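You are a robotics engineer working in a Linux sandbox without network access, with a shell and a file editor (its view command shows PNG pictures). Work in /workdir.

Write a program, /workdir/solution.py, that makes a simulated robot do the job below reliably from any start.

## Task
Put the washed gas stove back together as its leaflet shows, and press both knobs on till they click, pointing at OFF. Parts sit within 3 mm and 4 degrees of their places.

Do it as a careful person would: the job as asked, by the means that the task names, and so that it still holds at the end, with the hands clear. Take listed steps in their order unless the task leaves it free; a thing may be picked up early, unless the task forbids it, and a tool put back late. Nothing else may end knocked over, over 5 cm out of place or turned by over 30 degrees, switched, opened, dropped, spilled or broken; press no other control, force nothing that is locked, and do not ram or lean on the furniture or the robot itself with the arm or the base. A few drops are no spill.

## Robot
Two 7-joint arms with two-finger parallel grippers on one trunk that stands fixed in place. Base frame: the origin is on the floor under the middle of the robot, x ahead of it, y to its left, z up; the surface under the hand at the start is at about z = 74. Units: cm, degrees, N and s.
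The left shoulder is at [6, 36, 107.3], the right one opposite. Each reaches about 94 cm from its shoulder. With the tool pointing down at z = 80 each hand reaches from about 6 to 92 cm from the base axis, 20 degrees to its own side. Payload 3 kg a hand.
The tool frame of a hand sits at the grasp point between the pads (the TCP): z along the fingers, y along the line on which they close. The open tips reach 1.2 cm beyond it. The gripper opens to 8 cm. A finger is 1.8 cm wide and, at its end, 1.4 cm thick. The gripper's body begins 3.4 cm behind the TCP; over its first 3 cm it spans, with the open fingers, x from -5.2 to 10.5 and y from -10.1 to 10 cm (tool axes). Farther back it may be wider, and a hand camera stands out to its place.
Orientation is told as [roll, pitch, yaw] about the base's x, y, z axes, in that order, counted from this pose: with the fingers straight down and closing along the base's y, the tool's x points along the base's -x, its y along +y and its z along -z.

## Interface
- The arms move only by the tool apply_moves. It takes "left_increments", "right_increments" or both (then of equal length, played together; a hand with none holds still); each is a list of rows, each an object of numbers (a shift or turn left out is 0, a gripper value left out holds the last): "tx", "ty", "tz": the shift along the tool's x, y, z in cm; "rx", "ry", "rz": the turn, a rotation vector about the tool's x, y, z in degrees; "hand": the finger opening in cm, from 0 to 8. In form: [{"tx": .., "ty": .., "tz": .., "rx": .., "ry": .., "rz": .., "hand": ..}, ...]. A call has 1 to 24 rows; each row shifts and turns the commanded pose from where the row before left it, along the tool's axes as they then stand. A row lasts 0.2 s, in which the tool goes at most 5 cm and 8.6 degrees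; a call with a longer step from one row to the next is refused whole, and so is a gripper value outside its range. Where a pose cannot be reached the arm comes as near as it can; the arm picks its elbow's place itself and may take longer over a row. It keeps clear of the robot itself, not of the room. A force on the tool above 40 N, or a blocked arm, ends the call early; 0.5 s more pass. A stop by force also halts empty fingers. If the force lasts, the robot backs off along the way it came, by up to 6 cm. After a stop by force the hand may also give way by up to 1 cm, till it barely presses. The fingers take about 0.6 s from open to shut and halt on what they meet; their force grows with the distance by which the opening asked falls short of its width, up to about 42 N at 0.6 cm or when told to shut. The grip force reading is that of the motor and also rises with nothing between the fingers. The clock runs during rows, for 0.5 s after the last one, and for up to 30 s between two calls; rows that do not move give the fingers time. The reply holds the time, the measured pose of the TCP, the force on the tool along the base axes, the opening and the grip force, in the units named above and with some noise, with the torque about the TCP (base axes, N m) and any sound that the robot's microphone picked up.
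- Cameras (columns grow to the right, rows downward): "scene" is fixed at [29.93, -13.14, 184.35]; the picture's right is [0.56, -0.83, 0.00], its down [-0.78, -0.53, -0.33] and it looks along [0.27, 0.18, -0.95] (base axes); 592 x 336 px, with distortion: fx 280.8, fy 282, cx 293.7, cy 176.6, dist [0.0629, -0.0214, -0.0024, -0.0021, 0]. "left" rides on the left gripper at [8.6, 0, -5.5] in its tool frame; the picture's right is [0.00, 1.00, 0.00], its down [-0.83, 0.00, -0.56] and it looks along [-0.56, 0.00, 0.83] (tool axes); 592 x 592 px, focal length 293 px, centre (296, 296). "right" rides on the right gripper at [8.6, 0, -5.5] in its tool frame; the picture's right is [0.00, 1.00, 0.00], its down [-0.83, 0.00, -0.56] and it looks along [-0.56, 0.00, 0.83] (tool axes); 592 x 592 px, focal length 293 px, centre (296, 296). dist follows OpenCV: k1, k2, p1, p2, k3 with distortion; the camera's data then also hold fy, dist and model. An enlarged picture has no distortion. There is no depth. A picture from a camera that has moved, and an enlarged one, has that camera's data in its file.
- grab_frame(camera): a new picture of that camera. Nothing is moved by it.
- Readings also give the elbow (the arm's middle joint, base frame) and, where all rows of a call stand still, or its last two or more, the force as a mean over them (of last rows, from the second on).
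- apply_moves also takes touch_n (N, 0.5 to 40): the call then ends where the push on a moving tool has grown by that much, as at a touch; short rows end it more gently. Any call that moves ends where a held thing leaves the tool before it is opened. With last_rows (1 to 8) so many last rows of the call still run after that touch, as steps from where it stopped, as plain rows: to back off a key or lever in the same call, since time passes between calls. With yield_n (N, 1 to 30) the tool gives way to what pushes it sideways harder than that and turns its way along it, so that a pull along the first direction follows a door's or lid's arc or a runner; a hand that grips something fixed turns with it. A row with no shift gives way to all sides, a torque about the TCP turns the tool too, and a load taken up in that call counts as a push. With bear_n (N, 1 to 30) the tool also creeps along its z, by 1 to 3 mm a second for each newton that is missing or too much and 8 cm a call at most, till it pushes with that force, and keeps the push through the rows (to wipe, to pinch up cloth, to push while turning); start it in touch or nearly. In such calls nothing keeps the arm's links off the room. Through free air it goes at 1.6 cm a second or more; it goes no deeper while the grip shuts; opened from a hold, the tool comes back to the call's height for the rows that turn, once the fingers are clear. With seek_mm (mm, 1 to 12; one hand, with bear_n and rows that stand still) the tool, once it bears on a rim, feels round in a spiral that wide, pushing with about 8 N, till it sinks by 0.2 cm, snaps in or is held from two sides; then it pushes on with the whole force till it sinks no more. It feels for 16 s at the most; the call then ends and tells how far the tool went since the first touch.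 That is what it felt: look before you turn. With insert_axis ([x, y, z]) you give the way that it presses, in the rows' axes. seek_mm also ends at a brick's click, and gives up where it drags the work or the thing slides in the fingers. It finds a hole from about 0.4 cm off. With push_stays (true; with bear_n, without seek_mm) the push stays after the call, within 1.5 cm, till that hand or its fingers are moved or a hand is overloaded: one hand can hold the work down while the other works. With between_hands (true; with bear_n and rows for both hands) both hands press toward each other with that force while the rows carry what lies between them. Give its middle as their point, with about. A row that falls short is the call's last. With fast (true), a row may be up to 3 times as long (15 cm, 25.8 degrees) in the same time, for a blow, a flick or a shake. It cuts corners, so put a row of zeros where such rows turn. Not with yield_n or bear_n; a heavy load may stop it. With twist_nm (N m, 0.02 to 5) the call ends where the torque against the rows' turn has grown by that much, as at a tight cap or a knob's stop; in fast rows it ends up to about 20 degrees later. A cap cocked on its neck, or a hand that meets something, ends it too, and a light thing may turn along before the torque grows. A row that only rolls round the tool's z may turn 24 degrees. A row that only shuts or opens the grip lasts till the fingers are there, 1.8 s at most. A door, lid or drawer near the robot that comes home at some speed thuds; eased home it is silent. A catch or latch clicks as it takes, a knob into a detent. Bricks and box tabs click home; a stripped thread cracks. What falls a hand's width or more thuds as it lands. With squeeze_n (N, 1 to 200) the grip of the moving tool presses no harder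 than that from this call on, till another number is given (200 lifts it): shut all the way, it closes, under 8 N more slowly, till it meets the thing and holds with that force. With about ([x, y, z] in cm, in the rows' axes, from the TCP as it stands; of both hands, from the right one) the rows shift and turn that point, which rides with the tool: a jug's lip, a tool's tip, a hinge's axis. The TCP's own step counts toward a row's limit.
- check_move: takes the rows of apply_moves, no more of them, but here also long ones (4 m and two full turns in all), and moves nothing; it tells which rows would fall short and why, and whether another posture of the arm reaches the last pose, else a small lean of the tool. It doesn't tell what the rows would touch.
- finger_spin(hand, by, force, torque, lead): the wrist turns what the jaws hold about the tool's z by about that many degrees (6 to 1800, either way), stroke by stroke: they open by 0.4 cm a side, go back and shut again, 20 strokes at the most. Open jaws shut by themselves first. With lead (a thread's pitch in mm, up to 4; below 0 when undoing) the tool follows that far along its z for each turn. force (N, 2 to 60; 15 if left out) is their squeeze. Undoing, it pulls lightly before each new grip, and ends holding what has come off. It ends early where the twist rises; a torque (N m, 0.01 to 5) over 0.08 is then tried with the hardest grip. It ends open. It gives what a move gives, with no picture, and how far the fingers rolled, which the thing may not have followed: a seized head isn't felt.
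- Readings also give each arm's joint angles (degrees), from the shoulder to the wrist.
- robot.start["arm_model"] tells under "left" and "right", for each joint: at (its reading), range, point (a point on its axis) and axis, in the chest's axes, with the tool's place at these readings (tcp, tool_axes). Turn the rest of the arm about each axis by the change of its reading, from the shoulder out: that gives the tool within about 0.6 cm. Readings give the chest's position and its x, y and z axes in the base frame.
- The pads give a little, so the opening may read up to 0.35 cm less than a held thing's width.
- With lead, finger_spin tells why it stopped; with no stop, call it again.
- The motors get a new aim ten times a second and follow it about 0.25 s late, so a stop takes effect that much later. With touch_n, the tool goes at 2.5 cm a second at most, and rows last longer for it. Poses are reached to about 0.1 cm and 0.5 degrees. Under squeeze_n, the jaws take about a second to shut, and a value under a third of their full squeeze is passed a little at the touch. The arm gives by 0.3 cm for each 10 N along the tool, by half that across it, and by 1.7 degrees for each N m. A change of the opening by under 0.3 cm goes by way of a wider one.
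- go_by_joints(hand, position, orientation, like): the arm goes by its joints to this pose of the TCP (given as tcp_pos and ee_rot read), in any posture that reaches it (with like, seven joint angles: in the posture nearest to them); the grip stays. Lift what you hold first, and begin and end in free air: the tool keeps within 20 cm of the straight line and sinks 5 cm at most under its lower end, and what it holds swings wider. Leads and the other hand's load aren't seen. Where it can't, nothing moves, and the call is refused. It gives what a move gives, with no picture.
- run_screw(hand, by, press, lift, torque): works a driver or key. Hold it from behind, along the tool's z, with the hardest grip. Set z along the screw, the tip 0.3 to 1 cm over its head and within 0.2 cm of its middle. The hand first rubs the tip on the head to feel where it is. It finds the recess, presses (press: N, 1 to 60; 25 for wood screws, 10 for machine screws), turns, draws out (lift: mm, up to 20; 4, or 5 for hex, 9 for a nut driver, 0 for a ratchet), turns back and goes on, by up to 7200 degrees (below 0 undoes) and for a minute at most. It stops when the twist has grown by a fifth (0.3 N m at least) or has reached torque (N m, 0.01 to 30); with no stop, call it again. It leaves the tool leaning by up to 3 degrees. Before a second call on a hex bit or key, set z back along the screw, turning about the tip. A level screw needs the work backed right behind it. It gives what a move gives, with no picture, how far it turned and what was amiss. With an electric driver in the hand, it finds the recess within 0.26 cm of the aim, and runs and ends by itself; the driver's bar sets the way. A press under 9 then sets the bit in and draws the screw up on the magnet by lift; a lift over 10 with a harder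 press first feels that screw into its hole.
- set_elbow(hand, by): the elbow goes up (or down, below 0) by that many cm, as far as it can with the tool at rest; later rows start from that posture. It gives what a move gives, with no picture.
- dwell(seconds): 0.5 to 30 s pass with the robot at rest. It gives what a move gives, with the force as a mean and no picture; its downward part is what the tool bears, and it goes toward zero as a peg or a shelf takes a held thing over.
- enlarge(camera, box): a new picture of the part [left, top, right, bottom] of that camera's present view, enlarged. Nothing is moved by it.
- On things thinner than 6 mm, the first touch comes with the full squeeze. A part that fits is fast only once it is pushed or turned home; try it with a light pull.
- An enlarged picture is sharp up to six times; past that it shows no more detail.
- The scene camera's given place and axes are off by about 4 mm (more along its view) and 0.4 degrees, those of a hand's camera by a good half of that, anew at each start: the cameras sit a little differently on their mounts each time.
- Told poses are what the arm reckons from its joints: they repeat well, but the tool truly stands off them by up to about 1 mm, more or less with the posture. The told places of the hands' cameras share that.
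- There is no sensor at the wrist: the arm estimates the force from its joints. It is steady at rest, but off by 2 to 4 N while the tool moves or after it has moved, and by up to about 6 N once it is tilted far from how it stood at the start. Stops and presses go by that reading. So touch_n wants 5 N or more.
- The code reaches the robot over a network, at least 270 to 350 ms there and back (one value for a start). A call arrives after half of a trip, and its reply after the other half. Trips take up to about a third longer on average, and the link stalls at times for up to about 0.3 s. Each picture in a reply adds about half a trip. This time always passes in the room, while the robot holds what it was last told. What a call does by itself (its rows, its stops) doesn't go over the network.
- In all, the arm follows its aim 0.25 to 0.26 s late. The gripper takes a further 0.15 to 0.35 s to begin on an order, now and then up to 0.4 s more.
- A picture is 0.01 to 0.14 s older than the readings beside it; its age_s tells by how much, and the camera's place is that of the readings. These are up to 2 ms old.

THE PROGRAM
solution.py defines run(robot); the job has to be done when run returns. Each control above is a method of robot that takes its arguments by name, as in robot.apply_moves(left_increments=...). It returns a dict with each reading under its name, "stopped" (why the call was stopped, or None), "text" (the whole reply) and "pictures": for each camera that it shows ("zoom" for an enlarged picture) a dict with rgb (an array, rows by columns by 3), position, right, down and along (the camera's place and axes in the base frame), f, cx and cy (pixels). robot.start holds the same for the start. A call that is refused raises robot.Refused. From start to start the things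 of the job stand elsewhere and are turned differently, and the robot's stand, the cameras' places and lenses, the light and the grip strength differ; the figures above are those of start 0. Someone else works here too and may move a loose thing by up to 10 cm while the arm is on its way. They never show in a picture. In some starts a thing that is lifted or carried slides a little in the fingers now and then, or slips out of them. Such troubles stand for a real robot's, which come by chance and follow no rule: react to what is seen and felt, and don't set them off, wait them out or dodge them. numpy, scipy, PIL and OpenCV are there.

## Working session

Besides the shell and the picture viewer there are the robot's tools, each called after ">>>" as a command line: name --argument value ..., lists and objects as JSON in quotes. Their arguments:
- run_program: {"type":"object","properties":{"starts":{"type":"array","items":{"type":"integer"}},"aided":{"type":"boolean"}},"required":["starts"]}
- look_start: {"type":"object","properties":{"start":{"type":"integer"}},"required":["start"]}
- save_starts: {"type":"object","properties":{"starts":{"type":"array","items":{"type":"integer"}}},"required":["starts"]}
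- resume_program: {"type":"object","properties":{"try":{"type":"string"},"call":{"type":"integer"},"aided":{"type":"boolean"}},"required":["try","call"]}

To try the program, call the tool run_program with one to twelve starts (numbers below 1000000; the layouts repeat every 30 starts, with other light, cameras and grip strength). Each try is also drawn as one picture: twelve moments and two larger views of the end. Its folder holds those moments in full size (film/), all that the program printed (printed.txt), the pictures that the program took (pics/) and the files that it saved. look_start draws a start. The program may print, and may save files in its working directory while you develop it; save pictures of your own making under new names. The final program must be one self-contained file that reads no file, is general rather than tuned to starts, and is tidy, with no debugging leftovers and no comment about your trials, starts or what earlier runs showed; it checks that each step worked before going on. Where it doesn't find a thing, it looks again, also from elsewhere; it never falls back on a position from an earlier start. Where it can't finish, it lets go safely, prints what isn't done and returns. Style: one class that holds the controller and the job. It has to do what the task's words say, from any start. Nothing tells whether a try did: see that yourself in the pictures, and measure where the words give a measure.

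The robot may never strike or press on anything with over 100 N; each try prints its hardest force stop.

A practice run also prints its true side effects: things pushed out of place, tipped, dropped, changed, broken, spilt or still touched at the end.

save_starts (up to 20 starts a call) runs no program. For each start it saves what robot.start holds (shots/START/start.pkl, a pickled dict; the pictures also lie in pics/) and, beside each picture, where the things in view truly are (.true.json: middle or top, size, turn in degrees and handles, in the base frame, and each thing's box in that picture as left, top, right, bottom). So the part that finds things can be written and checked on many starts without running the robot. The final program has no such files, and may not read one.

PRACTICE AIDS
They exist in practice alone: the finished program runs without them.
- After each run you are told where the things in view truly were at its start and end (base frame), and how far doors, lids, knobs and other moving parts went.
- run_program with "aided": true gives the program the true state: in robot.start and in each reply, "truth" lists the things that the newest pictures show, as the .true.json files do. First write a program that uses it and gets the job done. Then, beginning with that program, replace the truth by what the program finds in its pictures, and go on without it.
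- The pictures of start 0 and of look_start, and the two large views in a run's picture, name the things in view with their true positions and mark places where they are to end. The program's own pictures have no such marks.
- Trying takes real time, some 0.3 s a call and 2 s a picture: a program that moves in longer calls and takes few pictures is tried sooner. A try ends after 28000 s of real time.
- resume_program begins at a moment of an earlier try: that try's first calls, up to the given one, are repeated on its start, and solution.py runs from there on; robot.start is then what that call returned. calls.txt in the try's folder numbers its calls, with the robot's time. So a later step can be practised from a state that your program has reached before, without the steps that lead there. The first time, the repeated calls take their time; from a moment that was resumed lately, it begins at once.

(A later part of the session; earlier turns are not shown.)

```bash
cd /workdir && cat src/b_vision.py
```

```text
# ---------------------------------------------------------------- pictures

BINS = 8                        # directions by which a picture's edges are sorted
SIGHT_STEPS = np.r_[np.arange(0.12, 4, 0.1), np.arange(4, 14, 0.3)]


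def pixels(view, points):
    """Picture coordinates of points given in the camera's frame."""
    return view.centre + view.f * points[..., :2] / np.maximum(points[..., 2:], 0.5)


def project(view, points):
    return pixels(view, moved(inv(view.camera), points))


def sample(image, where):
    where = np.array(where, np.float32, ndmin=3)
    return cv2.remap(image, where, None, cv2.INTER_LINEAR)


def make_view(picture, mount, tool, width):
    """A hand camera's picture with its pose, its gradients and the part that the hand hides."""
    u, _, vt = np.linalg.svd(np.stack([picture[k] for k in ("right", "down", "along")], 1))
    told = frame(picture["position"])
    told[:3, :3] = u @ vt
    view = SimpleNamespace(rgb=picture["rgb"], f=picture["f"], told=told, camera=told @ mount,
                           centre=np.array([picture["cx"], picture["cy"]]) - 0.5, nearness={},
                           known=np.zeros((0, 6)))
    smooth = cv2.GaussianBlur(np.log(view.rgb.astype(np.float32) + 16), (0, 0), 1.1)
    view.gx, view.gy = (cv2.Sobel(smooth, cv2.CV_32F, *order) / 8 for order in ((1, 0), (0, 1)))
    view.noise = max(0.004, 2.5 * np.median(np.sqrt((view.gx ** 2 + view.gy ** 2).mean(2))))
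    view.open = np.zeros(view.rgb.shape[:2], np.uint8)
    view.open[4:-4, 4:-4] = 1
    solids = [np.vstack(pair) for side in (-1, 1)
              for pair in itertools.pairwise(finger_sections(width, side))]
    for corners in solids + [grid((-2.1, 2.1), (-10, 10), (-6, -3.3))]:
        grown = (corners[:, None] + 0.15 * grid((-1, 1), (-1, 1), (-1, 1))).reshape(-1, 3)
        outline = project(view, moved(tool, grown)).astype(np.int32)
        cv2.fillConvexPoly(view.open, cv2.convexHull(outline), 0)
    return view


def nearness(view, blur):
    """Per direction and pixel, how much nearer an edge is than is usual thereabouts, in percent."""
    if not view.nearness:
        best = (view.gx ** 2 + view.gy ** 2).argmax(2)[..., None]
        gx, gy = (np.take_along_axis(g, best, 2)[..., 0] for g in (view.gx, view.gy))
        edges = cv2.Canny(*(np.int16(np.clip(100 * g / view.noise, -2e4, 2e4)) for g in (gx, gy)),
                          130, 260, L2gradient=True)
        edges = (edges > 0) & (view.open > 0)
        angle = np.degrees(np.arctan2(gx, -gy))
        _, known, direction = traced(view, view.known, np.eye(4))
        known_angle = np.degrees(np.arctan2(direction[:, 1], direction[:, 0]))
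        view.nearness[0] = []
        for middle in np.arange(0, 180, 180 / BINS):
            chosen = np.uint8(edges & (abs(wrap(angle - middle, 180)) < 20))
            for x, y in known[abs(wrap(known_angle - middle, 180)) < 30]:
                cv2.circle(chosen, (round(x), round(y)), 2, 0, -1)
            quarters = 4 * cv2.distanceTransform(1 - chosen, cv2.DIST_L2, 5)
            view.nearness[0].append(np.uint8(np.minimum(quarters, 255)))
    if blur not in view.nearness:
        falloff = np.float32(100 * np.exp(-0.5 * np.minimum(np.arange(256) / 4 / blur, 8) ** 2))
        view.nearness[blur] = np.stack(
            [np.int8((near - 0.8 * cv2.GaussianBlur(near, (0, 0), 4 * blur)) * view.open)
             for near in map(falloff.take, view.nearness[0])])
    return view.nearness[blur]


def in_sight(view, points, solids):
    """Which points the picture shows, given the solids that may hide them."""
    seen = sample(view.open, project(view, points))[0] > 0
    ray = view.camera[:3, 3] - points[seen]
    path = points[seen, None] + SIGHT_STEPS[:, None] * (ray / norm(ray, axis=1)[:, None])[:, None]
    free = np.ones(len(path), bool)
    for shape, pose in solids:
        free[free] = distance_to(shape, pose, path[free]).min(1, initial=1) > -0.04
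    seen[seen] = free
    return seen


def outline(shape, pose, eye):
    """All edges of a solid, with the outlines of its round walls as seen from `eye`."""
    edges = [shape.edges]
    x, y = (inv(pose) @ np.r_[eye, 1])[:2]
    for (r0, z0), (r1, z1) in shape.walls:
        if np.hypot(x, y) > 1.2 * r0:
            for side in (-1, 1):
                angle = np.arctan2(y, x) + side * np.arccos(r0 / np.hypot(x, y))
                wall = polyline([(r0, 0, z0), (r1, 0, z1)])
                edges.append(turned_edges(wall, spin(np.degrees(angle))))
    return turned_edges(np.vstack(edges), pose)


def visible_edges(view, things, others=(), most=np.inf):
    edges = np.vstack([outline(shape, pose, view.camera[:3, 3]) for shape, pose in things])
    edges = thinned(edges, most)
    return edges[in_sight(view, edges[:, :3], [*things, *others])]


def traced(view, edges, poses):
    """Edges carried by `poses`: in the camera's frame, in pixels, and their picture direction."""
    relative = inv(view.camera) @ poses
    points = moved(relative, edges[:, :3])
    along = edges[:, 3:] @ np.swapaxes(relative[..., :3, :3], -1, -2)
    direction = along[..., :2] - points[..., :2] * (along[..., 2:] / points[..., 2:])
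    return points, pixels(view, points), direction


def rate(view, edges, poses, blur):
    """How well edges carried by each of the poses lie on the picture's edges (1 at best)."""
    near = nearness(view, blur)
    _, where, direction = traced(view, edges, poses)
    column, row = (np.clip(where[..., k] + 0.5, 0, near.shape[2 - k] - 1).astype(int) for k in (0, 1))
    angle = np.arctan2(direction[..., 1], direction[..., 0])
    values = near[np.round(angle * BINS / np.pi).astype(int) % BINS, row, column]
    return values.sum(-1) / 100 / np.maximum(view.open[row, column].sum(-1), 0.6 * len(edges) + 1)


def match(view, edges, pose, reach):
    """For each edge point, how far the picture's edge lies across it, within `reach` pixels."""
    points, where, direction = traced(view, edges, pose)
    normal = direction[:, ::-1] * (1, -1) / (norm(direction, axis=1)[:, None] + 1e-9)
    steps = np.arange(-reach - 1, reach + 1.5)
    path = where[:, None] + steps[:, None] * normal[:, None]
    gx, gy = sample(view.gx, path), sample(view.gy, path)
    across = np.sqrt(((gx * normal[:, :1, None] + gy * normal[:, 1:, None]) ** 2).mean(2))
    whole = np.sqrt((gx ** 2 + gy ** 2).mean(2))
    before, here, after = across[:, :-2], across[:, 1:-1], across[:, 2:]
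    peak = (here > before) & (here >= after) & (here > np.maximum(view.noise, 0.9 * whole[:, 1:-1]))
    offset = steps[1:-1] + 0.5 * (before - after) / np.minimum(before - 2 * here + after, -1e-9)
    strength = peak * here / (here + 2 * view.noise)
    best = np.arange(len(edges)), (strength * np.exp(-(steps[1:-1] / reach) ** 2)).argmax(1)
    weight = strength[best] * (sample(view.open, where)[0] > 0)
    return SimpleNamespace(points=points, where=where, normal=normal, weight=weight,
                           offset=np.where(weight > 0, offset[best], 0))


def settle(sights, pivot, state, spread, reaches):
    """Gauss-Newton steps on a motion (shift, turn) of edges that are given in the pivot's frame."""
    for reach in reaches:
        pose = pivot @ frame(state[:3], state[3:])
        stiffness, pull = np.diag(spread ** -2.0), -state * spread ** -2.0
        for view, edges in sights:
            found = match(view, edges, pose, reach)
            depth = found.points[:, 2:]
            slope = np.c_[found.normal, -(found.normal * found.points[:, :2]).sum(1) / depth[:, 0]]
            slope = view.f / depth * slope @ view.camera[:3, :3].T @ pivot[:3, :3]
            arm = edges[:, :3] @ frame(turn=state[3:])[:3, :3].T
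            rows = np.c_[slope, np.radians(np.cross(arm, slope))]
            weight = 0.3 * found.weight / (1 + (3 * found.offset / reach) ** 2)
            stiffness += rows.T @ (rows * weight[:, None])
            pull += rows.T @ (found.offset * weight)
        state = state + np.linalg.solve(stiffness, pull)
    return state


def agreement(sights, pose):
    """The share of the edge points in sight that have an edge of the picture on them."""
    hits = []
    for view, edges in sights:
        found = match(view, edges, pose, 3)
        slack = 0.8 + 0.02 * view.f / found.points[:, 2]
        hits.append(np.minimum(1, 1.6 * found.weight) * np.exp(-0.5 * (found.offset / slack) ** 2))
    return sum(h.sum() for h in hits) / (sum(len(h) for h in hits) + 10)


def fit(things, views, spread, others=(), pivot=None):
    """Moves things as one body onto their edges in the views.

    `spread` tells how far off they may be, along and about the pivot's axes.
    Returns the first thing's pose and how well the pictures agree with it.
    """
    shape, pose = things[0]
    if pivot is None:
        pivot = frame((pose @ (0, 0, shape.height / 2, 1))[:3])
    spread = np.maximum(spread, 1e-3)

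    def sights_at(state):
        carried = pivot @ frame(state[:3], state[3:])
        there = [(s, carried @ inv(pivot) @ p) for s, p in things]
        seen = [(v, turned_edges(visible_edges(v, there, others), inv(carried))) for v in views]
        return [(view, edges) for view, edges in seen if len(edges) > 8]

    sights = sights_at(np.zeros(6))
    if not sights:
        return pose, 0.0
    sights_few = [(view, thinned(edges, 120)) for view, edges in sights]
    scale = sights[0][0].f / norm(sights[0][0].camera[:3, 3] - pivot[:3, 3])
    doubt = scale * max(spread[:3].max(), np.radians(spread[3:].max()) * shape.radius / 2)
    random = np.random.default_rng(0)
    states, width = np.zeros((1, 6)), 1.0
    for blur in [b for b in (12, 6, 3) if doubt > 1.5 * b] + [1.5]:
        states = np.vstack([states, states[random.integers(len(states), size=1500)]
                            + width * spread * random.normal(size=(1500, 6))])
        poses = pivot @ frame(states[:, :3], states[:, 3:])
        score = sum(rate(view, edges, poses, blur) for view, edges in sights_few) / len(sights)
        states = states[np.argsort(0.004 * ((states / spread) ** 2).sum(1) - score)[:24]]
        width = min(0.5, blur / doubt)
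    states = [settle(sights_few, pivot, state, spread, (6, 4, 3))
              for state in (np.zeros(6), *states[::3])]
    state = max(states, key=lambda s: agreement(sights, pivot @ frame(s[:3], s[3:]))
                - 0.004 * ((s / spread) ** 2).sum())
    sights = sights_at(state)
    state = settle(sights, pivot, state, spread, (4, 3, 3))
    carried = pivot @ frame(state[:3], state[3:])
    return carried @ inv(pivot) @ pose, agreement(sights, carried)


def best_of(fits):
    return max(fits, key=lambda item: item[1], default=(None, 0.0))


def scan(shape, view, level, low, high, others=(), count=8):
    """The likeliest poses of a solid that stands upright anywhere in a level rectangle."""
    tile, found = 8.0, []
    for corner in grid(*[np.arange(a, b, tile) for a, b in zip(low, high)]):
        middle = frame((*(corner + tile / 2), level))
        edges = visible_edges(view, [(shape, middle)], others, 230)
        if len(edges) < 25:
            continue
        step = max(0.2, 2.5 * norm(view.camera[:3, 3] - middle[:3, 3]) / view.f)
        blur = min((2, 3, 6), key=lambda b: abs(
            b - 0.7 * step * view.f / norm(view.camera[:3, 3] - middle[:3, 3])))
        offsets = np.arange(-tile / 2, tile / 2, step)
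        shifts = frame(grid(offsets, offsets, [0]))
        score = rate(view, thinned(edges, 110), shifts, blur)
        found.append((score.max(), shifts[score.argmax()] @ middle))
    return [pose for _, pose in sorted(found, key=lambda item: -item[0])[:count]]


def without(view, solids):
    """A copy of the view in which the searches pass over the edges of known solids."""
    edges = visible_edges(view, solids)
    known = np.vstack([edges + np.c_[shift * edges[:, 3:], 0 * edges[:, 3:]]
                       for shift in (-0.2, 0, 0.2)])
    return variant(view, nearness={}, known=known)


def rummage(shape, views, point, solids, floor, reach=9.0):
    """The likeliest poses of a solid that has come to rest near a point, in any attitude."""
    cell = 0.2
    span = np.arange(-1, 1, cell / (reach + shape.radius + 4)) * (reach + shape.radius + 4)
    exact = surface_heights(point[:2] + grid(span, span), solids, floor).reshape(len(span), -1)
    worn = cv2.erode(exact, np.ones((4, 4)))
    offsets = np.arange(-reach, reach, 2 * cell)
    offsets = grid(offsets, offsets)
    offsets = offsets[norm(offsets, axis=1) < reach]
    cells = np.round((offsets - span[0]) / cell).astype(int) @ (len(span), 1)
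    found = []
    for tip in (0, 8, 16, *range(24, 181, 13)):
        for way in np.linspace(0, 360, 1 + int(28 * np.sin(np.radians(tip))), endpoint=False):
            attitude = spin(way) @ frame(turn=(0, tip, 0)) @ frame((0, 0, -shape.height / 2))
            skin = moved(attitude, shape.skin)
            under = cells[:, None] + np.round(skin[:, :2] / cell).astype(int) @ (len(span), 1)
            high, low = ((heights.take(under) - skin[:, 2]).max(1) for heights in (exact, worn))
            places = np.vstack([np.c_[offsets, high], np.c_[offsets, low][high - low > 0.4]])
            poses = frame(places + (*point[:2], 0)) @ attitude
            middle = frame((*point[:2], np.median(high))) @ attitude
            score = np.zeros(len(poses))
            best = np.arange(len(poses))
            for view in views:
                edges = turned_edges(visible_edges(view, [(shape, middle)], (), 230), inv(middle))
                score[best] += rate(view, thinned(edges, 80), poses[best], 3)
                best = np.argsort(-score)[:400]
            found += [(score[k] / len(views), poses[k]) for k in best[:3]]
    distinct = []
    for _, pose in sorted(found, key=lambda item: -item[0]):
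        if all(norm(pose[:3, 3] - other[:3, 3]) > 0.8 or lean(inv(other) @ pose) > 15
               for other in distinct):
            distinct.append(pose)
        if len(distinct) == 12:
            break
    return distinct


def best_turn(shape, pose, views, period, blur=2):
    """The pose turned about its own axis to where the solid's marks fit best."""
    if not period:
        return pose
    poses = pose @ spin(np.arange(0, period, 2))
    marks = np.vstack(shape.marks)
    return poses[sum(rate(view, marks, poses, blur) for view in views).argmax()]


def pointed(pose, views):
    """A knob's pose, turned to where its pointer alone fits best."""
    middle = frame(POINTER.edges[:, :3].mean(0))
    fitted, agreed = best_of(
        fit([(POINTER, guess)], views, (0.08, 0.08, 0, 0, 0, 8), pivot=guess @ middle)
        for guess in (pose, best_turn(KNOB, pose, views, 360, blur=6)))
    return pose @ spin(heading(inv(pose) @ fitted)) if agreed > 0.4 else pose


def ported(pose, views, others):
    """The crown's pose, or that pose upside down if its flame ports show at the other end."""
    def spottiness(pose):
        points, spots = moved(pose, CROWN_PORTS), []
        for view in views:
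            red = np.log(sample(view.rgb, project(view, points))[0, :, 0] + 16.0)
            seen = in_sight(view, points, [(CROWN, pose), *others])
            spots.append((median_filter(red, 15, mode="wrap") - red)[binary_erosion(seen, [1] * 15)])
        return np.concatenate(spots).clip(0).sum() / (sum(map(len, spots)) + 10)

    turned = upside_down(CROWN, pose)
    return turned if spottiness(turned) > 0.003 + 2 * spottiness(pose) else pose


def colour_fits(part, pose, view, others=()):
    """Whether the part's face shows brass (or its glare) where it should, else grey or black."""
    points = moved(pose, circle(*part.face)[:, :3])
    points = points[in_sight(view, points, others)]
    if len(points) < 5:
        return True
    red, green, blue = np.median(sample(view.rgb, project(view, points))[0], axis=0) + 12.0
    if part.brass:
        return green > 240 or red > green > blue and red > 1.7 * blue
    return 0.87 < red / green < 1.26 and 0.8 < red / blue < 1.6


def appeared(before, after, level):
    """Points on a level where a fixed camera shows something new, the plainest first."""
    def busyness(picture):
        smooth = cv2.GaussianBlur(np.log(picture["rgb"].astype(np.float32) + 16), (0, 0), 1)
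        return cv2.GaussianBlur(abs(cv2.Laplacian(smooth, cv2.CV_32F)).mean(2), (0, 0), 3)

    gain = busyness(after) - busyness(before)
    row, column = np.nonzero((gain == cv2.dilate(gain, np.ones((25, 25)))) & (gain > 0.005))
    rays = np.c_[column - after["cx"], row - after["cy"], np.full(len(row), after["f"])]
    rays = rays[np.argsort(-gain[row, column])] @ [after[k] for k in ("right", "down", "along")]
    return after["position"] + rays * (level - after["position"][2]) / rays[:, 2:]


def stereo_points(first, second):
    """Points in the room from two views, the second taken a little to the right of the first."""
    baseline = second.camera[:3, 3] - first.camera[:3, 3]
    right = baseline / norm(baseline)
    down = np.cross(first.camera[:3, 2], right)
    down /= norm(down)
    axes = np.stack([right, down, np.cross(right, down)], 1)
    span = 16 * int(first.f * norm(baseline) / 14 / 16 + 1)
    lens = np.array([[first.f, 0, first.centre[0]], [0, first.f, first.centre[1]], [0, 0, 1]])
    wide = lens + [[0, 0, span], [0, 0, 0], [0, 0, 0]]
    size = (first.rgb.shape[1] + span, first.rgb.shape[0])
    greys, marks = [], []
    for view in (first, second):
        warp = wide @ axes.T @ view.camera[:3, :3] @ inv(lens)
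        grey = cv2.GaussianBlur(cv2.cvtColor(view.rgb, cv2.COLOR_RGB2GRAY), (0, 0), 0.8)
        mark = (np.abs(view.gx).mean(2) > 4 * view.noise) * cv2.erode(view.open, np.ones((9, 9)))
        greys.append(cv2.warpPerspective(grey, warp, size))
        marks.append(cv2.warpPerspective(mark, warp, size, flags=cv2.INTER_NEAREST))
    matcher = cv2.StereoSGBM_create(0, span, 7, P1=200, P2=1600, disp12MaxDiff=1, preFilterCap=31,
                                    uniquenessRatio=25, speckleWindowSize=80, speckleRange=1)
    disparity = matcher.compute(*greys) / 16
    row, column = np.nonzero((marks[0] > 0) & (disparity > 15))
    shift = disparity[row, column]
    both = marks[1][row, np.maximum(np.round(column - shift), 0).astype(int)] > 0
    rays = np.c_[column, row, np.ones(len(row))] @ inv(wide).T @ axes.T
    points = (first.camera[:3, 3] + rays * (first.f * norm(baseline) / shift)[:, None])[both]
    if len(points) == 0:
        return points
    return points[cKDTree(points).query_ball_point(points, 0.8, return_length=True) >= 10]
```

```bash
cd /workdir && sed -n 1,480p src/c_job.py
```

```text
# ---------------------------------------------------------------- the job

TABLE = 74.0                    # about; the stove's fit tells it closely
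LOOKOUTS = [("left", 58, 30), ("right", 58, -28), ("left", 36, 32), ("right", 36, -30),
            ("left", 52, 0), ("left", 62, 48), ("right", 60, -52), ("right", 36, 0)]
HOVER = 3.5                     # height over a grasp or a seat from which the hand looks again
PLAIN_POSTURE = [-30, -34, 0, 147, 0, 67, -30]      # joint angles of a parked arm
FAINT, LIKELY, SURE = 0.3, 0.47, 0.55               # how well a thing's edges agree with pictures


class StoveJob:
    """Moves the arms, looks, and works through the leaflet's steps."""

    def __init__(self, robot):
        self.robot = robot
        self.state = robot.start
        self.shoulder = {hand: np.add(self.state["chest position"],
                                      robot.start["arm_model"][hand]["point"][0]) for hand in SIDE}
        self.mount = {hand: np.eye(4) for hand in SIDE}     # a camera's true place in its told one
        self.stove = {}                                     # the stove's pose as each arm finds it
        self.placed = []                                    # parts that are on, in its frame
        self.first_overview = None                          # the scene before anything is moved
        self.surveys = []                                   # (hand, views) of the table
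        self.clutter = np.zeros((0, 3))                     # points of whatever else stands about
        self.clutter_tree = cKDTree(self.clutter)
        self.vacated = []                                   # where parts have lain on the table
        self.clicked = False                                # a knob has clicked on and stayed on

    # ------------------------------------------------------------ moving

    def act(self, control, **arguments):
        reply = getattr(self.robot, control)(**arguments)
        if "left_tcp_pos" in reply:
            self.state = reply
        heard = str(reply.get("heard"))
        if "snap" in heard or "pop" in heard:
            self.clicked = heard.rfind("snap") > heard.rfind("pop")
        return reply

    def play(self, hand, rows, **options):
        return self.act("apply_moves", **{f"{hand}_increments": rows}, **options)

    def tool(self, hand):
        turn = Rotation.from_euler("xyz", self.state[f"{hand}_ee_rot"], degrees=True)
        return frame(self.state[f"{hand}_tcp_pos"], turn.as_rotvec(degrees=True)) @ DOWN

    def width(self, hand):
        return self.state[f"{hand}_width"]

    def twist(self, hand):
        """How far the upper arm is turned out of its plain posture."""
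        return abs(self.state[f"{hand}_joint angles"][2])

    def strain(self, hand, poses):
        return strain(self.shoulder[hand], SIDE[hand], poses)

    def bearing(self, hand, point):
        x, y = point[:2] - self.shoulder[hand][:2]
        return np.degrees(np.arctan2(y, x))

    def between(self, hand, start, end, shares):
        """Poses on the straight way, turning the way round that the last joint allows."""
        headings, leans = [], []
        for pose in (start, end):
            middle = self.bearing(hand, pose[:3, 3]) - 45 * SIDE[hand]
            headings.append(middle + wrap(heading(pose @ DOWN) - middle))
            leans.append(rotation_of(spin(-headings[-1]) @ pose @ DOWN))
        ends = np.c_[[start[:3, 3], end[:3, 3]], np.outer(headings, (0, 0, 1)), leans]
        mixed = ends[0] + np.outer(shares, ends[1] - ends[0])
        return frame(mixed[:, :3], mixed[:, 3:6]) @ frame(turn=mixed[:, 6:]) @ DOWN

    def legs(self, hand, start, end, step):
        """The way as runs of poses, one a row, that begin and end gently and fit into a call."""
        rough = self.between(hand, start, end, np.linspace(0, 1, 9))
        turn = 8 * max(norm(rotation_of(inv(a) @ b)) for a, b in itertools.pairwise(rough))
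        rows = max(norm(end[:3, 3] - start[:3, 3]) / step, turn / 7.5, 0.01)
        count = int(np.ceil(rows / 18))
        pace = np.r_[0.3, 0.7, np.ones(max(0, int(np.ceil(rows / count)) - 2)), 0.7, 0.3]
        return [list(self.between(hand, start, end, (k + np.cumsum(pace) / pace.sum()) / count))
                for k in range(count)]

    def move(self, hand, *goals, step=4.5, width=None, **options):
        """Goes straight from goal to goal, till it is stopped. Tells whether it arrived."""
        last = self.tool(hand)
        calls = [[]]
        for start, end in itertools.pairwise([last, *goals]):
            for leg in self.legs(hand, start, end, step):
                if len(calls[-1]) + len(leg) > 22:
                    calls.append([])
                calls[-1] += leg
        for poses in calls:
            rows = []
            for pose in poses:
                change = inv(last) @ pose
                values = map(float, (*change[:3, 3], *rotation_of(change)))
                rows.append(dict(zip(("tx", "ty", "tz", "rx", "ry", "rz"), values)))
                last = pose
            if width is not None:
                rows[0]["hand"] = float(width)
            reply = self.play(hand, rows + [{"tz": 0.0}] * 2, **options)
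            if reply["stopped"] or not self.is_at(hand, last, 1.5):
                return False
        return self.is_at(hand, last, 0.6)

    def is_at(self, hand, pose, within):
        off = inv(pose) @ self.tool(hand)
        return norm(off[:3, 3]) < within and norm(rotation_of(off)) < 6 * max(within, 0.5)

    def ease(self, hand, goal, step, touch, within):
        """Goes slowly toward the goal, till it is that near or touches something. The force
        reading wavers, so a touch counts only once it is felt twice at the same place."""
        for _ in range(4):
            before = self.tool(hand)
            self.move(hand, goal, step=step, touch_n=touch)
            if self.is_at(hand, goal, within) or self.is_at(hand, before, 0.15):
                return

    def grip(self, hand, width):
        self.play(hand, [{"hand": float(np.clip(width, 0, 8))}, {"tz": 0.0}])

    def rise(self, hand, height):
        self.move(hand, raised(self.tool(hand), height), step=2.5)

    # ------------------------------------------------------------ keeping clear

    def assembly(self, hand):
        """The stove and the parts on it, as (shape, pose)."""
        if hand not in self.stove:
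            return []
        return [(shape, self.stove[hand] @ at) for shape, at in [(STOVE, np.eye(4)), *self.placed]]

    def table(self, hand):
        return self.stove[hand][2, 3] if hand in self.stove else TABLE

    def note_clutter(self, hand, views):
        """Takes in what a stereo pair shows above the table, in place of older low points there."""
        points = stereo_points(*views)
        points = points[(points[:, 2] > self.table(hand) + 0.7) & (points[:, 2] < TABLE + 40)]
        old = self.clutter
        if len(old):
            shown = np.all([sample(view.open, project(view, old))[0] > 0 for view in views], 0)
            old = old[~shown | (old[:, 2] > TABLE + 12)]
        self.clutter = np.unique(np.round(np.vstack([old, points]) / 0.6), axis=0) * 0.6
        self.forget(*self.assembly(hand))

    def forget(self, *things):
        """Leaves things whose shapes are known out of the clutter."""
        for shape, pose in things:
            if shape is STOVE:
                gap = box_distance(moved(inv(pose), self.clutter), (-15, -15, -1), (13, 15, 29))
            else:
                gap = distance_to(shape, pose, self.clutter)
            self.clutter = self.clutter[gap > 1]
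        columns = self.clutter[:, None] - np.outer(np.arange(0, 9, 1.5), (0, 0, 1))
        self.clutter_tree = cKDTree(columns[columns[..., 2] > TABLE])

    def crowding(self, hand, poses, width, load=None):
        """For each tool pose, how much the hand and its load lack of the room that they should
        keep: to the table and the stove, and to the clutter."""
        points, room = hand_points(width)
        if load is not None:
            carried = moved(load[1], thinned(load[0].edges, 150)[:, :3])
            points, room = np.vstack([points, carried]), np.r_[room, np.full(len(carried), 1.3)]
        points = moved(poses, points)
        gap = clearance(points, self.assembly(hand), self.table(hand))
        loose = self.clutter_tree.query(points, distance_upper_bound=2.5)[0]
        return np.maximum(room - gap, 0).max(-1), np.maximum(room + 0.7 - loose, 0).max(-1)

    def travel(self, hand, goal, width=None, load=None):
        """Goes up, across and down to the goal, by the lowest way that is clear and in reach.
        Tells whether it arrived; an empty hand that did not draws up."""
        start = self.tool(hand)
        opening = max(width or 0, self.width(hand))
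        least, way = np.inf, []
        for lift, back in itertools.product((0, 2, 4, 7, 10, 14, 20), (0, 8, 16)):
            height = max(start[2, 3], goal[2, 3]) + lift
            above = [raised(pose, height - pose[2, 3]) for pose in (start, goal)]
            outward = [(pose[:3, 3] - self.shoulder[hand]) * (1, 1, 0) for pose in above]
            drawn = [frame(-unit(out) * np.clip(norm(out) - 66, 0, back)) @ pose
                     for out, pose in zip(outward, above)]
            across = [above[0], *drawn, above[1]]
            poses = np.array([pose for a, b in itertools.pairwise(across)
                              if a is drawn[0] or not np.allclose(a, b)
                              for leg in self.legs(hand, a, b, 3) for pose in leg])
            cost = 50 * np.isinf(self.strain(hand, poses)).mean() + 0.01 * (lift + back / 4)
            if cost < least:
                firm, loose = self.crowding(hand, poses, opening, load)
                cost += 3 * firm.max() + loose.max()
                if cost < least:
                    least, way = cost, across
        way = [b for a, b in itertools.pairwise([start, *way, goal]) if not np.allclose(a, b)]
        arrived = self.move(hand, *(way or [goal]), width=width, step=3.5 if load else 4.5)
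        if not arrived and load is None:
            self.rise(hand, max(0, TABLE + 33 - self.tool(hand)[2, 3]))
        return arrived

    def park(self, hand):
        """Takes a hand out of the other's way, in a plain posture. Tells whether it is there."""
        position = [38.0, 54.0 * SIDE[hand], TABLE + 36]
        pose = frame(position) @ DOWN
        arrived = self.is_at(hand, pose, 2) or self.travel(hand, pose)
        if self.tool(hand)[2, 3] > TABLE + 30 and (self.twist(hand) > 10 or not arrived):
            with contextlib.suppress(self.robot.Refused):
                self.act("go_by_joints", hand=hand, position=position, orientation=[0, 0, 0],
                         like=PLAIN_POSTURE)
        return self.is_at(hand, pose, 4)

    def use(self, hand):
        """Clears the way for one hand."""
        if not (self.park(OTHER[hand]) or self.park(OTHER[hand])):
            raise RuntimeError(f"the {OTHER[hand]} arm does not get out of the way")
        if self.twist(hand) > 28:
            self.park(hand)
        return hand

    # ------------------------------------------------------------ looking

    def look(self, hand, point=None, radius=None):
        """A view of the hand's camera; enlarged round `point` if a radius is given."""
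        tool = self.tool(hand)
        if radius is None:
            picture = self.act("grab_frame", camera=hand)["pictures"][hand]
        else:
            whole = self.robot.start["pictures"][hand]
            size = min(whole["rgb"].shape[:2])
            x, y, depth = moved(inv(tool @ CAMERA), np.array([point]))[0]
            half = np.clip(whole["f"] * radius / depth, size / 10, size / 2)
            middle = np.array([whole["cx"], whole["cy"]]) + whole["f"] * np.array([x, y]) / depth
            left, top = (np.clip(middle, half, size - half) - half).astype(int).tolist()
            box = [left, top, left + int(2 * half), top + int(2 * half)]
            picture = self.act("enlarge", camera=hand, box=box)["pictures"]["zoom"]
        return make_view(picture, self.mount[hand], tool, self.width(hand))

    def viewpoint(self, hand, point, distance, turn=0, tilt=0):
        """A clear tool pose in reach from which the camera has `point` well above the fingers."""
        poses = []
        for more_tilt, farther in itertools.product(range(0, 41, 8), (0, 5, 10)):
            pose = (spin(self.bearing(hand, point)) @ frame(turn=(0, -tilt - more_tilt, 0))
                    @ spin(turn) @ DOWN)
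            target = CAMERA @ np.r_[(distance + farther) * unit(np.array([0, -0.16, 1])), 1]
            poses.append(frame(point - (pose @ target)[:3]) @ pose)
        poses = np.array(poses)
        firm, loose = self.crowding(hand, raised(poses, -1), 8)
        cost = np.minimum(self.strain(hand, poses), 99) + 3 * firm + loose
        return poses[np.argmin(cost + 0.02 * np.arange(len(poses)))]

    def look_twice(self, hand, pose, baseline, point=None, radius=None):
        """A stereo pair from either side of a tool pose."""
        self.travel(hand, pose @ frame((0, -baseline / 2, 0)), width=8)
        first = self.look(hand, point, radius)
        self.move(hand, self.tool(hand) @ frame((0, baseline, 0)))
        return [first, self.look(hand, point, radius)]

    def survey(self, hand, x, y):
        """Looks over the table from high up, with the camera above (x, y)."""
        self.use(hand)
        pose = frame(turn=(0, 8, 0)) @ DOWN
        pose[:3, 3] = np.subtract((x, y, TABLE + 42), (pose @ CAMERA)[:3, 3])
        views = self.look_twice(hand, pose, 9)
        self.note_clutter(hand, views)
        self.surveys.append((hand, views))

    def overview(self):
        """The scene camera's picture with both arms parked."""
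        for hand in SIDE:
            self.park(hand)
        return self.act("grab_frame", camera="scene")["pictures"]["scene"]

    def nearer_hand(self, point):
        return min(SIDE, key=lambda hand: norm(point - self.shoulder[hand]))

    def in_reach(self, point):
        return point[0] > 20 and norm((point - self.shoulder[self.nearer_hand(point)])[:2]) < 96

    # ------------------------------------------------------------ the stove

    def find_stove(self):
        """Finds the stove in the surveys, adding more of them until it is found."""
        self.survey(*LOOKOUTS[0])
        for lookout in LOOKOUTS[1:]:
            self.survey(*lookout)
            views = [view for _, pair in self.surveys for view in pair]
            guesses = [best_turn(STOVE, pose, views, 360) for view in views[::2]
                       for pose in scan(BURNER, view, TABLE, (30, -48), (94, 48), count=2)]
            pose, agreed = best_of(fit([(STOVE, guess)], views, (0.5, 0.5, 0.5, 0, 0, 2))
                                   for guess in guesses)
            if agreed > FAINT:
                self.stove = {hand: pose for hand in SIDE}
                self.forget((STOVE, pose))
                return
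        raise RuntimeError("the stove is not found")

    def calibrate(self, hand):
        """Finds the stove's pose and the camera's place on the hand from views round the burner."""
        self.use(hand)
        stove, sights = self.stove[hand], []
        for distance, turn, tilt, radius in (
                (30, 0, 0, None), (21, 55, 0, 8.5), (21, -110, 0, 8.5), (21, -45, 0, 8.5),
                (21, 0, -14, 8.5), (22, 0, 20, 8.5)):
            point = (stove @ (0 if radius else -4, 0, 7.5, 1))[:3]
            self.travel(hand, self.viewpoint(hand, point, distance, turn * SIDE[hand], tilt), 8)
            view = self.look(hand, point, radius)
            pose, agreed = fit([(STOVE, stove)], [view], (0.4, 0.4, 0.4, 0.3, 0.3, 0.5))
            if agreed > FAINT:
                edges = turned_edges(visible_edges(view, [(STOVE, pose)]), inv(pose))
                sights.append((view, edges, match(view, edges, pose, 3)))
        if len(sights) < 4:
            raise RuntimeError("the stove is not seen well enough")

        def poses(values):
            return frame(values[:3]) @ stove @ spin(values[3]), frame(values[4:7], values[7:])

        def misses(values):
            pose, mount = poses(values)
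            rows = [values[4:] * 4]
            for view, edges, found in sights:
                where = pixels(view, moved(inv(view.told @ mount) @ pose, edges[:, :3]))
                miss = ((where - found.where) * found.normal).sum(1) - found.offset
                rows.append(miss * found.weight * found.points[:, 2] / view.f / 0.04)
            return np.concatenate(rows)

        solution = least_squares(misses, np.zeros(10), loss="soft_l1")
        self.stove[hand], self.mount[hand] = poses(solution.x)
        for owner, views in self.surveys:
            for view in views:
                view.camera = view.told @ self.mount[owner]

    # ------------------------------------------------------------ finding a loose part

    def could_lie(self, hand, part, pose):
        """Whether the part in this pose stays out of the table and the stove."""
        return clearance(moved(pose, part.skin), self.assembly(hand), self.table(hand)).min() > -0.4

    def spot(self, part, hand, views, low, high):
        """(pose, agreement) wherever the views may show the part standing on the table."""
        stove, found = self.assembly(hand)[:1], []
        guesses = [pose for view in views
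                   for pose in scan(part, view, self.table(hand), low, high, stove)
                   if colour_fits(part, pose, view, stove) and self.could_lie(hand, part, pose)]
        for count, pose in enumerate(guesses):
            if all(norm(pose[:3, 3] - earlier[:3, 3]) > 0.5 for earlier in guesses[:count]):
                pose = best_turn(part, pose, views, part.period)
                pose, agreed = fit([(part, pose)], views, (0.2, 0.2, 0.05, 0, 0, 2), stove)
                if all(colour_fits(part, pose, view, stove) for view in views):
                    found.append((pose, agreed))
        return found

    def spot_fallen(self, part, hand, views, point):
        """The same for a part that may lie in any attitude, also on the stove."""
        solids, found = self.assembly(hand), []
        views = [without(view, solids) for view in views]
        for pose in rummage(part, views, point, solids, self.table(hand)):
            pose, _ = fit([(part, pose)], views, (0.3, 0.3, 0.3, 4, 4, 4), solids)
            pose = best_turn(part, pose, views, part.period)
            pose, agreed = fit([(part, pose)], views, (0.2, 0.2, 0.2, 3, 3, 3), solids)
            if self.could_lie(hand, part, pose) and all(
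                    colour_fits(part, pose, view, solids) for view in views):
                found.append((pose, agreed))
        return found

    def close_views(self, hand, part, pose):
        point = (pose @ (0, 0, part.height / 2, 1))[:3] + (0, 0, part.height / 2)
        viewpoint = self.viewpoint(hand, point, 18 + 0.8 * part.radius, tilt=-8)
        return self.look_twice(hand, viewpoint, 10, point, 1.2 * part.radius + 1.5)

    def look_for(self, part, point, fallen):
        """Looks round a point. Returns the part's pose there, or None."""
        hand = self.use(self.nearer_hand(point))
        solids = self.assembly(hand)
        point = np.r_[point[:2], surface_heights([point[:2]], solids, self.table(hand))]
        views = self.look_twice(hand, self.viewpoint(hand, point, 22 + part.radius), 6)
        self.note_clutter(hand, views)
        found = self.spot(part, hand, views, point[:2] - 16, point[:2] + 16)
        if fallen:
            self.travel(hand, self.viewpoint(hand, point, 22 + part.radius, -90 * SIDE[hand]))
            found += self.spot_fallen(part, hand, [*views, self.look(hand)], point)
        pose, agreed = best_of(found)
        if agreed < FAINT or not self.in_reach(pose[:3, 3]):
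            return None
        if agreed > SURE and not fallen:
            return pose
        rivals = [other for other, a in found
                  if a > 0.6 * agreed and norm(other[:3, 3] - pose[:3, 3]) < 4]
        views = self.close_views(hand, part, pose)
        pose, agreed = best_of(fit([(part, rival)], views, (0.2, 0.2, 0.2, 3, 3, 3), solids)
                               for rival in [*rivals, upside_down(part, pose)])
        if agreed < LIKELY or not all(colour_fits(part, pose, view, solids) for view in views):
            return None
        if part is CROWN:
            return ported(pose, views, solids)
        return pointed(pose, views) if part is KNOB else pose

    def places_to_look(self, part, traces):
        """Points at which to look for a part, the likeliest first, and whether it may have fallen
        there. `traces` are its last known places. New pictures are taken as the points run out."""
        yield from ((point, True) for point in traces)
        if traces:
            changes = appeared(self.first_overview, self.overview(), TABLE + 2)
            yield from ((point, True) for point in [*filter(self.in_reach, changes)][:4])
        hints = []
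        for lookout in [None, *LOOKOUTS[2:], *LOOKOUTS[:2]]:
            if lookout:
                self.survey(*lookout)
            hints += [(agreed, pose[:3, 3]) for hand, views in self.surveys[-1 if lookout else 0:]
                      for pose, agreed in self.spot(part, hand, views, (24, -72), (104, 72))
                      if self.in_reach(pose[:3, 3])]
            hints.sort(key=lambda hint: -hint[0])
            yield from ((point, bool(traces)) for agreed, point in hints if agreed > LIKELY)
        yield from ((point, True) for _, point in hints[:10])

    def find(self, part, traces):
        """The pose of a loose part, or None."""
        tried = []
        for point, fallen in self.places_to_look(part, traces):
            if all(norm((point - old)[:2]) > 4 or fallen > then for old, then in tried):
                tried.append((point, fallen))
                pose = self.look_for(part, point, fallen)
                if pose is not None:
                    return pose
        return None

    # ------------------------------------------------------------ planning a grasp

    @staticmethod
    def seat_target(part, place):
        """A target: the poses (in the stove's frame) in which a part may be set down, and how."""
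        poses = place @ spin(np.arange(0, 360, part.period or 15))
        return SimpleNamespace(poses=poses, slide=part.slide, tilt=40, snaps=part is KNOB)

    def table_target(self, part):
        """A target for laying a part down where there is room, to take a new hold of it."""
        room = self.clutter_tree.query(self.vacated)[0] - part.radius
        places = moved(inv(self.stove["left"]), np.array(self.vacated)[room >= min(2, room.max())])
        poses = frame(places[:, None] * (1, 1, 0)) @ spin(np.arange(0, 360, 15))
        return SimpleNamespace(poses=poses.reshape(-1, 4, 4), slide=0.4, tilt=64, snaps=False)

    def placings(self, hand, part, target, held):
        """Ways to set down a part that lies as `held` in the tool, the easiest first: (cost, the
        part's pose when it is down, how high above that the fingers have to let go)."""
        seats = self.stove[hand] @ target.poses
        tools = seats @ inv(held)
        costs = np.maximum(self.strain(hand, tools), self.strain(hand, raised(tools, HOVER)))
        lifts = np.arange(0, target.slide + 0.01, 0.1)
        found = []
        for k in np.argsort(costs)[:6]:
            if np.isfinite(costs[k]):
                poses = frame(grid([0], [0], lifts)) @ tools[k]
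                firm, loose = self.crowding(hand, poses, part.width + part.play[1])
                level = np.argmin(firm + 0.01 * lifts)
                if firm[level] < 0.5:
                    cost = costs[k] + 4 * firm[level] + loose[level] + lifts[level]
                    found.append((cost, seats[k], lifts[level]))
        return sorted(found, key=lambda item: item[0])

    def placing_cost(self, hand, part, target, grasp):
        placings = self.placings(hand, part, target, inv(grasp))
        return placings[0][0] if placings else np.inf

    def plan(self, part, pose, target, failed):
        """The hand and the grasp (in the part's frame) that suit the pick, and the target if
        there is one. Tool poses in which a pick has failed count against their like."""
        options = []
        for hand, (tilt, grasp) in itertools.product(
                SIDE, grasps(part, target.tilt if target else 64)):
            tool = pose @ grasp
            cost = self.strain(hand, tool) + 0.02 * abs(tilt)
            cost += (tilt ** 2 + lean(tool @ DOWN) ** 2) / 1150
            cost += sum(who == hand and norm(rotation_of(inv(old) @ tool)) < 25
                        for who, old in failed)
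            if target and target.snaps:             # the camera reads the pointer best lengthwise
                cost += 0.5 * grasp[0, 1] ** 2
            options.append((cost, hand, grasp))
        least, best = np.inf, (None, None)
        for cost, hand, grasp in sorted(options, key=lambda item: item[0]):
            if cost >= least:
                break
            poses = np.array([backed(pose @ grasp, distance) for distance in (0, 2, 5)])
            firm, loose = self.crowding(hand, poses, part.width + part.play[0])
```

```bash
cd /workdir && sed -n 480,730p src/c_job.py
```

```text
            firm, loose = self.crowding(hand, poses, part.width + part.play[0])
            cost += 4 * firm.max() + 2 * loose.max() if firm.max() < 0.6 else np.inf
            if target and cost < least:
                cost += self.placing_cost(hand, part, target, grasp)
            if cost < least:
                least, best = cost, (hand, grasp)
        return best

    def plan_pass(self, giver, part, held, target):
        """The pose in which to hold a part out to the other hand, and that hand's grasp."""
        taker, side = OTHER[giver], SIDE[giver]
        shown = frame((48, 0, TABLE + 26), (90 * side, 0, 0)) @ spin(np.arange(0, 360, 15))
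        giving = cKDTree(moved(inv(held), hand_points(self.width(giver) + 0.7)[0]))
        options = []
        for _, grasp in grasps(part, 0):
            gap = giving.query(moved(grasp, hand_points(part.width + part.play[0])[0]))[0].min()
            costs = 3 * max(2 - gap, 0) + min(self.placing_cost(taker, part, target, grasp), 3)
            for hand, tools in ((giver, shown @ inv(held)), (taker, shown @ grasp)):
                costs = costs + self.strain(hand, tools) + 0.3 * (1 - tools[:, 2, 0])
            options.append((costs.min(), shown[costs.argmin()], grasp))
        return min(options, key=lambda item: item[0])[1:]

    # ------------------------------------------------------------ picking and placing

    def holds(self, hand, part):
        return self.width(hand) > 0.45 * part.width and self.state[f"{hand}_finger_force"] > 5

    def take(self, hand, part, pose, grasp, up=(0, 0, 1)):
        """From just off the grasp: looks again, goes in and grips. Returns the part's pose in the
        tool frame, or None if the hand has drawn back without it."""
        spread = (0.2, 0.2, 0.03, 0, 0, 1 if part.period else 0)
        if lean(pose) > 8:
            spread = (0.15, 0.15, 0.15, 1, 1, 1)
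        pose, agreed = fit([(part, pose)], [self.look(hand)], spread, self.assembly(hand))
        if agreed < FAINT:
            return None
        self.move(hand, backed(pose @ grasp, 2, up))
        self.ease(hand, pose @ grasp, step=0.4, touch=8, within=0.25)
        if self.is_at(hand, pose @ grasp, 0.45):
            self.grip(hand, 0)
            if abs(self.width(hand) - part.width) < min(0.7, 0.6 * part.width):
                return inv(self.tool(hand)) @ pose
            self.grip(hand, part.width + part.play[0])
        self.move(hand, backed(self.tool(hand), HOVER, up), step=2.5)
        return None

    def pick(self, hand, part, pose, grasp):
        """Takes the part up. Returns its pose in the tool frame, or None if it isn't held."""
        self.use(hand)
        if not self.travel(hand, backed(pose @ grasp, HOVER), part.width + part.play[0]):
            return None
        held = self.take(hand, part, pose, grasp)
        if held is not None:
            self.rise(hand, HOVER)
        return held if self.holds(hand, part) else None

    def in_hand(self, hand, part, held):
        """The part's pose in the tool frame, as the camera shows it now."""
        tool, view, solids = self.tool(hand), self.look(hand), self.assembly(hand)
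        found = []
        for doubt in (1, 3):
            spread = doubt * np.array([0.25, 0.08, 0.25, 2, 4, 4])
            found.append(fit([(part, tool @ held)], [view], spread, solids, tool))
            if found[-1][1] > SURE:
                break
        pose, agreed = best_of(found)
        if agreed < FAINT:
            return held
        if part is KNOB:
            views = [self.look(hand, (pose @ (0, 0, 1.5, 1))[:3], 3.0)]
            pose, _ = fit([(part, pose)], views, (0.05, 0.05, 0.05, 1, 1, 2), solids)
            pose = pointed(pose, views)
        seen = inv(tool) @ pose
        return seen if part.period else seen @ spin(-heading(inv(held) @ seen))

    def turn_over(self, giver, part, held, target):
        """Passes a part that is held by its underside to the other hand.
        Returns how that hand holds it, or None if the part is not passed."""
        taker, underside = OTHER[giver], from_below(part)
        origin, taken = self.tool(giver), None
        shown, grasp = self.plan_pass(giver, part, held, target)
        up = shown[:3, 2]
        if self.travel(giver, shown @ inv(held), load=(part, held)):
            pose = self.tool(giver) @ self.in_hand(giver, underside, held)
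            if (self.travel(taker, backed(pose @ grasp, 14, up), part.width + part.play[0])
                    and self.move(taker, backed(pose @ grasp, HOVER, up), step=2.5)):
                taken = self.take(taker, part, pose, grasp, up)
            if taken is not None:
                self.grip(giver, self.width(giver) + underside.play[1])
                self.move(giver, backed(self.tool(giver), 14, -up), step=2)
                self.park(giver)
                return self.in_hand(taker, part, taken)
            self.move(taker, backed(self.tool(taker), 10, up))
            self.park(taker)
        if self.holds(giver, underside):
            self.travel(giver, origin, load=(part, held))
            self.put_down(giver)
        return None

    def line_up(self, hand, part, target, held):
        """Carries the part to just above the target. Returns its hold, and a placing or None."""
        placing = None
        for _ in range(4):
            placings = self.placings(hand, part, target, held)
            if not placings:
                return held, None
            if placing is None:
                placing = placings[0]
                hover = raised(placing[1], HOVER) @ inv(held)
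                arrived = self.travel(hand, hover, load=(part, held))
            else:
                placing = min(placings, key=lambda other: norm(other[1] - placing[1]))
                arrived = self.move(hand, raised(placing[1], HOVER) @ inv(held), step=1)
            if not arrived or not self.holds(hand, part):
                return held, None
            before, held = held, self.in_hand(hand, part, held)
            change = inv(before) @ held
            if norm(change[:3, 3]) < 0.2 and norm(rotation_of(change)) < 2:
                break
        return held, placing

    def lower(self, hand, part, target, held, placing, feel):
        """Lowers the part, feeling for the way if asked to. Tells whether it got there."""
        _, seat, lift = placing
        goal = raised(seat, lift) @ inv(held)
        near = 0.6 if target.snaps else max(0.25, target.slide + 0.1 - lift)

        def left_to_go():
            return self.tool(hand)[2, 3] - goal[2, 3]

        self.move(hand, raised(goal, HOVER - lift - 0.3), step=1)
        if not self.holds(hand, part):
            return False
        self.ease(hand, raised(goal, 0.1 if lift else -0.2), step=0.3, touch=6, within=0.45)
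        if feel and self.holds(hand, part) and left_to_go() > near:
            self.play(hand, [{"tz": 0.0}] * 4, bear_n=8, seek_mm=4,
                      insert_axis=(-self.tool(hand)[2, :3]).tolist())
        if not target.snaps:
            return left_to_go() < near
        if not self.clicked and left_to_go() < 1 and self.holds(hand, part):
            self.move(hand, raised(self.tool(hand), -left_to_go() - 0.5), step=0.2, touch_n=22)
        return self.clicked

    def let_go(self, hand, play):
        self.grip(hand, self.width(hand) + play)
        self.move(hand, backed(self.tool(hand), HOVER), step=2.5)

    def put_down(self, hand):
        """Sets whatever the hand holds on what is under it."""
        floor = raised(self.tool(hand), TABLE - self.tool(hand)[2, 3])
        self.ease(hand, floor, step=0.5, touch=7, within=0.5)
        self.let_go(hand, 0.8)

    def put(self, hand, part, target, held):
        """Sets the part in the hand down at the target, or on the table if that fails.
        Returns where it left the hand."""
        for count, target in enumerate([target] * 3 + [self.table_target(part)] * 2):
            held, placing = self.line_up(hand, part, target, held)
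            feel = count in (1, 2) or target.snaps
            down = placing and self.lower(hand, part, target, held, placing, feel)
            where = (self.tool(hand) @ held)[:3, 3]
            if down or not self.holds(hand, part):
                self.let_go(hand, part.play[1])
                return where
            self.rise(hand, 2)
        self.put_down(hand)
        return where

    # ------------------------------------------------------------ the steps

    def bring(self, part, pose, place, failed):
        """Takes the part to its place, or else lays it on the table so that the next hold can.
        Returns the hand that had it last, and the points where the part may be now."""
        seat, origin = self.seat_target(part, place), pose[:3, 3]
        for side, target in ((part, seat), (part, self.table_target(part)),
                             (from_below(part), None)):
            hand, grasp = self.plan(side, pose, target, failed)
            if hand:
                break
        else:
            raise RuntimeError(f"the {part.name} lies where no hand can take it")
        held = self.pick(hand, side, pose, grasp)
        if held is None:
            failed.append((hand, pose @ grasp))
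            return hand, [origin]
        if target is None:
            held = self.turn_over(hand, part, held, seat)
            if held is None:
                return hand, [origin]
            hand, target = OTHER[hand], seat
        return hand, [self.put(hand, part, target, held), origin]

    def check(self, hand, part, place):
        """The part's pose in the stove's frame if it is seen in its place, else None."""
        seat = self.stove[hand] @ place
        views = self.close_views(hand, part, seat)
        spread = (0.15, 0.15, 0.15, 1.5, 1.5, 3 if part.period else 0)
        pose, agreed = fit([(part, seat)], views, spread, self.assembly(hand))
        off = inv(seat) @ (pointed(pose, views) if part is KNOB else pose)
        turn = abs(wrap(heading(off), part.period)) if part.period else 0
        shift = max(norm(off[:2, 3]), abs(off[2, 3]))
        if agreed > LIKELY and shift < 0.27 and lean(off) < 3 and turn < 3:
            return place @ off
        return None

    def fit_part(self, part, place):
        """Does one step of the leaflet, till the part is seen in its place."""
        traces, failed, self.clicked = [], [], False
        for _ in range(12):
            pose = self.find(part, traces)
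            if pose is None:
                raise RuntimeError(f"the {part.name} is not found")
            if not traces:
                self.vacated.append(pose[:3, 3])
            self.forget((part, pose))
            hand, traces = self.bring(part, pose, place, failed)
            if norm((traces[0] - (self.stove[hand] @ place)[:3, 3])[:2]) < 2:
                found = self.check(hand, part, place)
                if found is not None and (self.clicked or part is not KNOB):
                    self.placed.append((part, found))
                    return
        raise RuntimeError(f"the {part.name} does not go into its place")

    def run(self):
        try:
            self.first_overview = self.overview()
            self.find_stove()
            self.calibrate("right")
            self.calibrate("left")
            for part, place in STEPS:
                self.fit_part(part, place)
        except (self.robot.Refused, RuntimeError) as trouble:
            print("Giving up:", trouble)
        for hand in SIDE:
            if self.state[f"{hand}_finger_force"] > 20 and 0.15 < self.width(hand) < 7:
                self.put_down(hand)
            self.park(hand)
        left_over = [part.name for part, _ in STEPS[len(self.placed):]]
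        if left_over:
            print("Not done:", ", ".join(left_over))
        else:
            print("The stove is together, and both knobs are on at OFF.")


def run(robot):
    StoveJob(robot).run()
```

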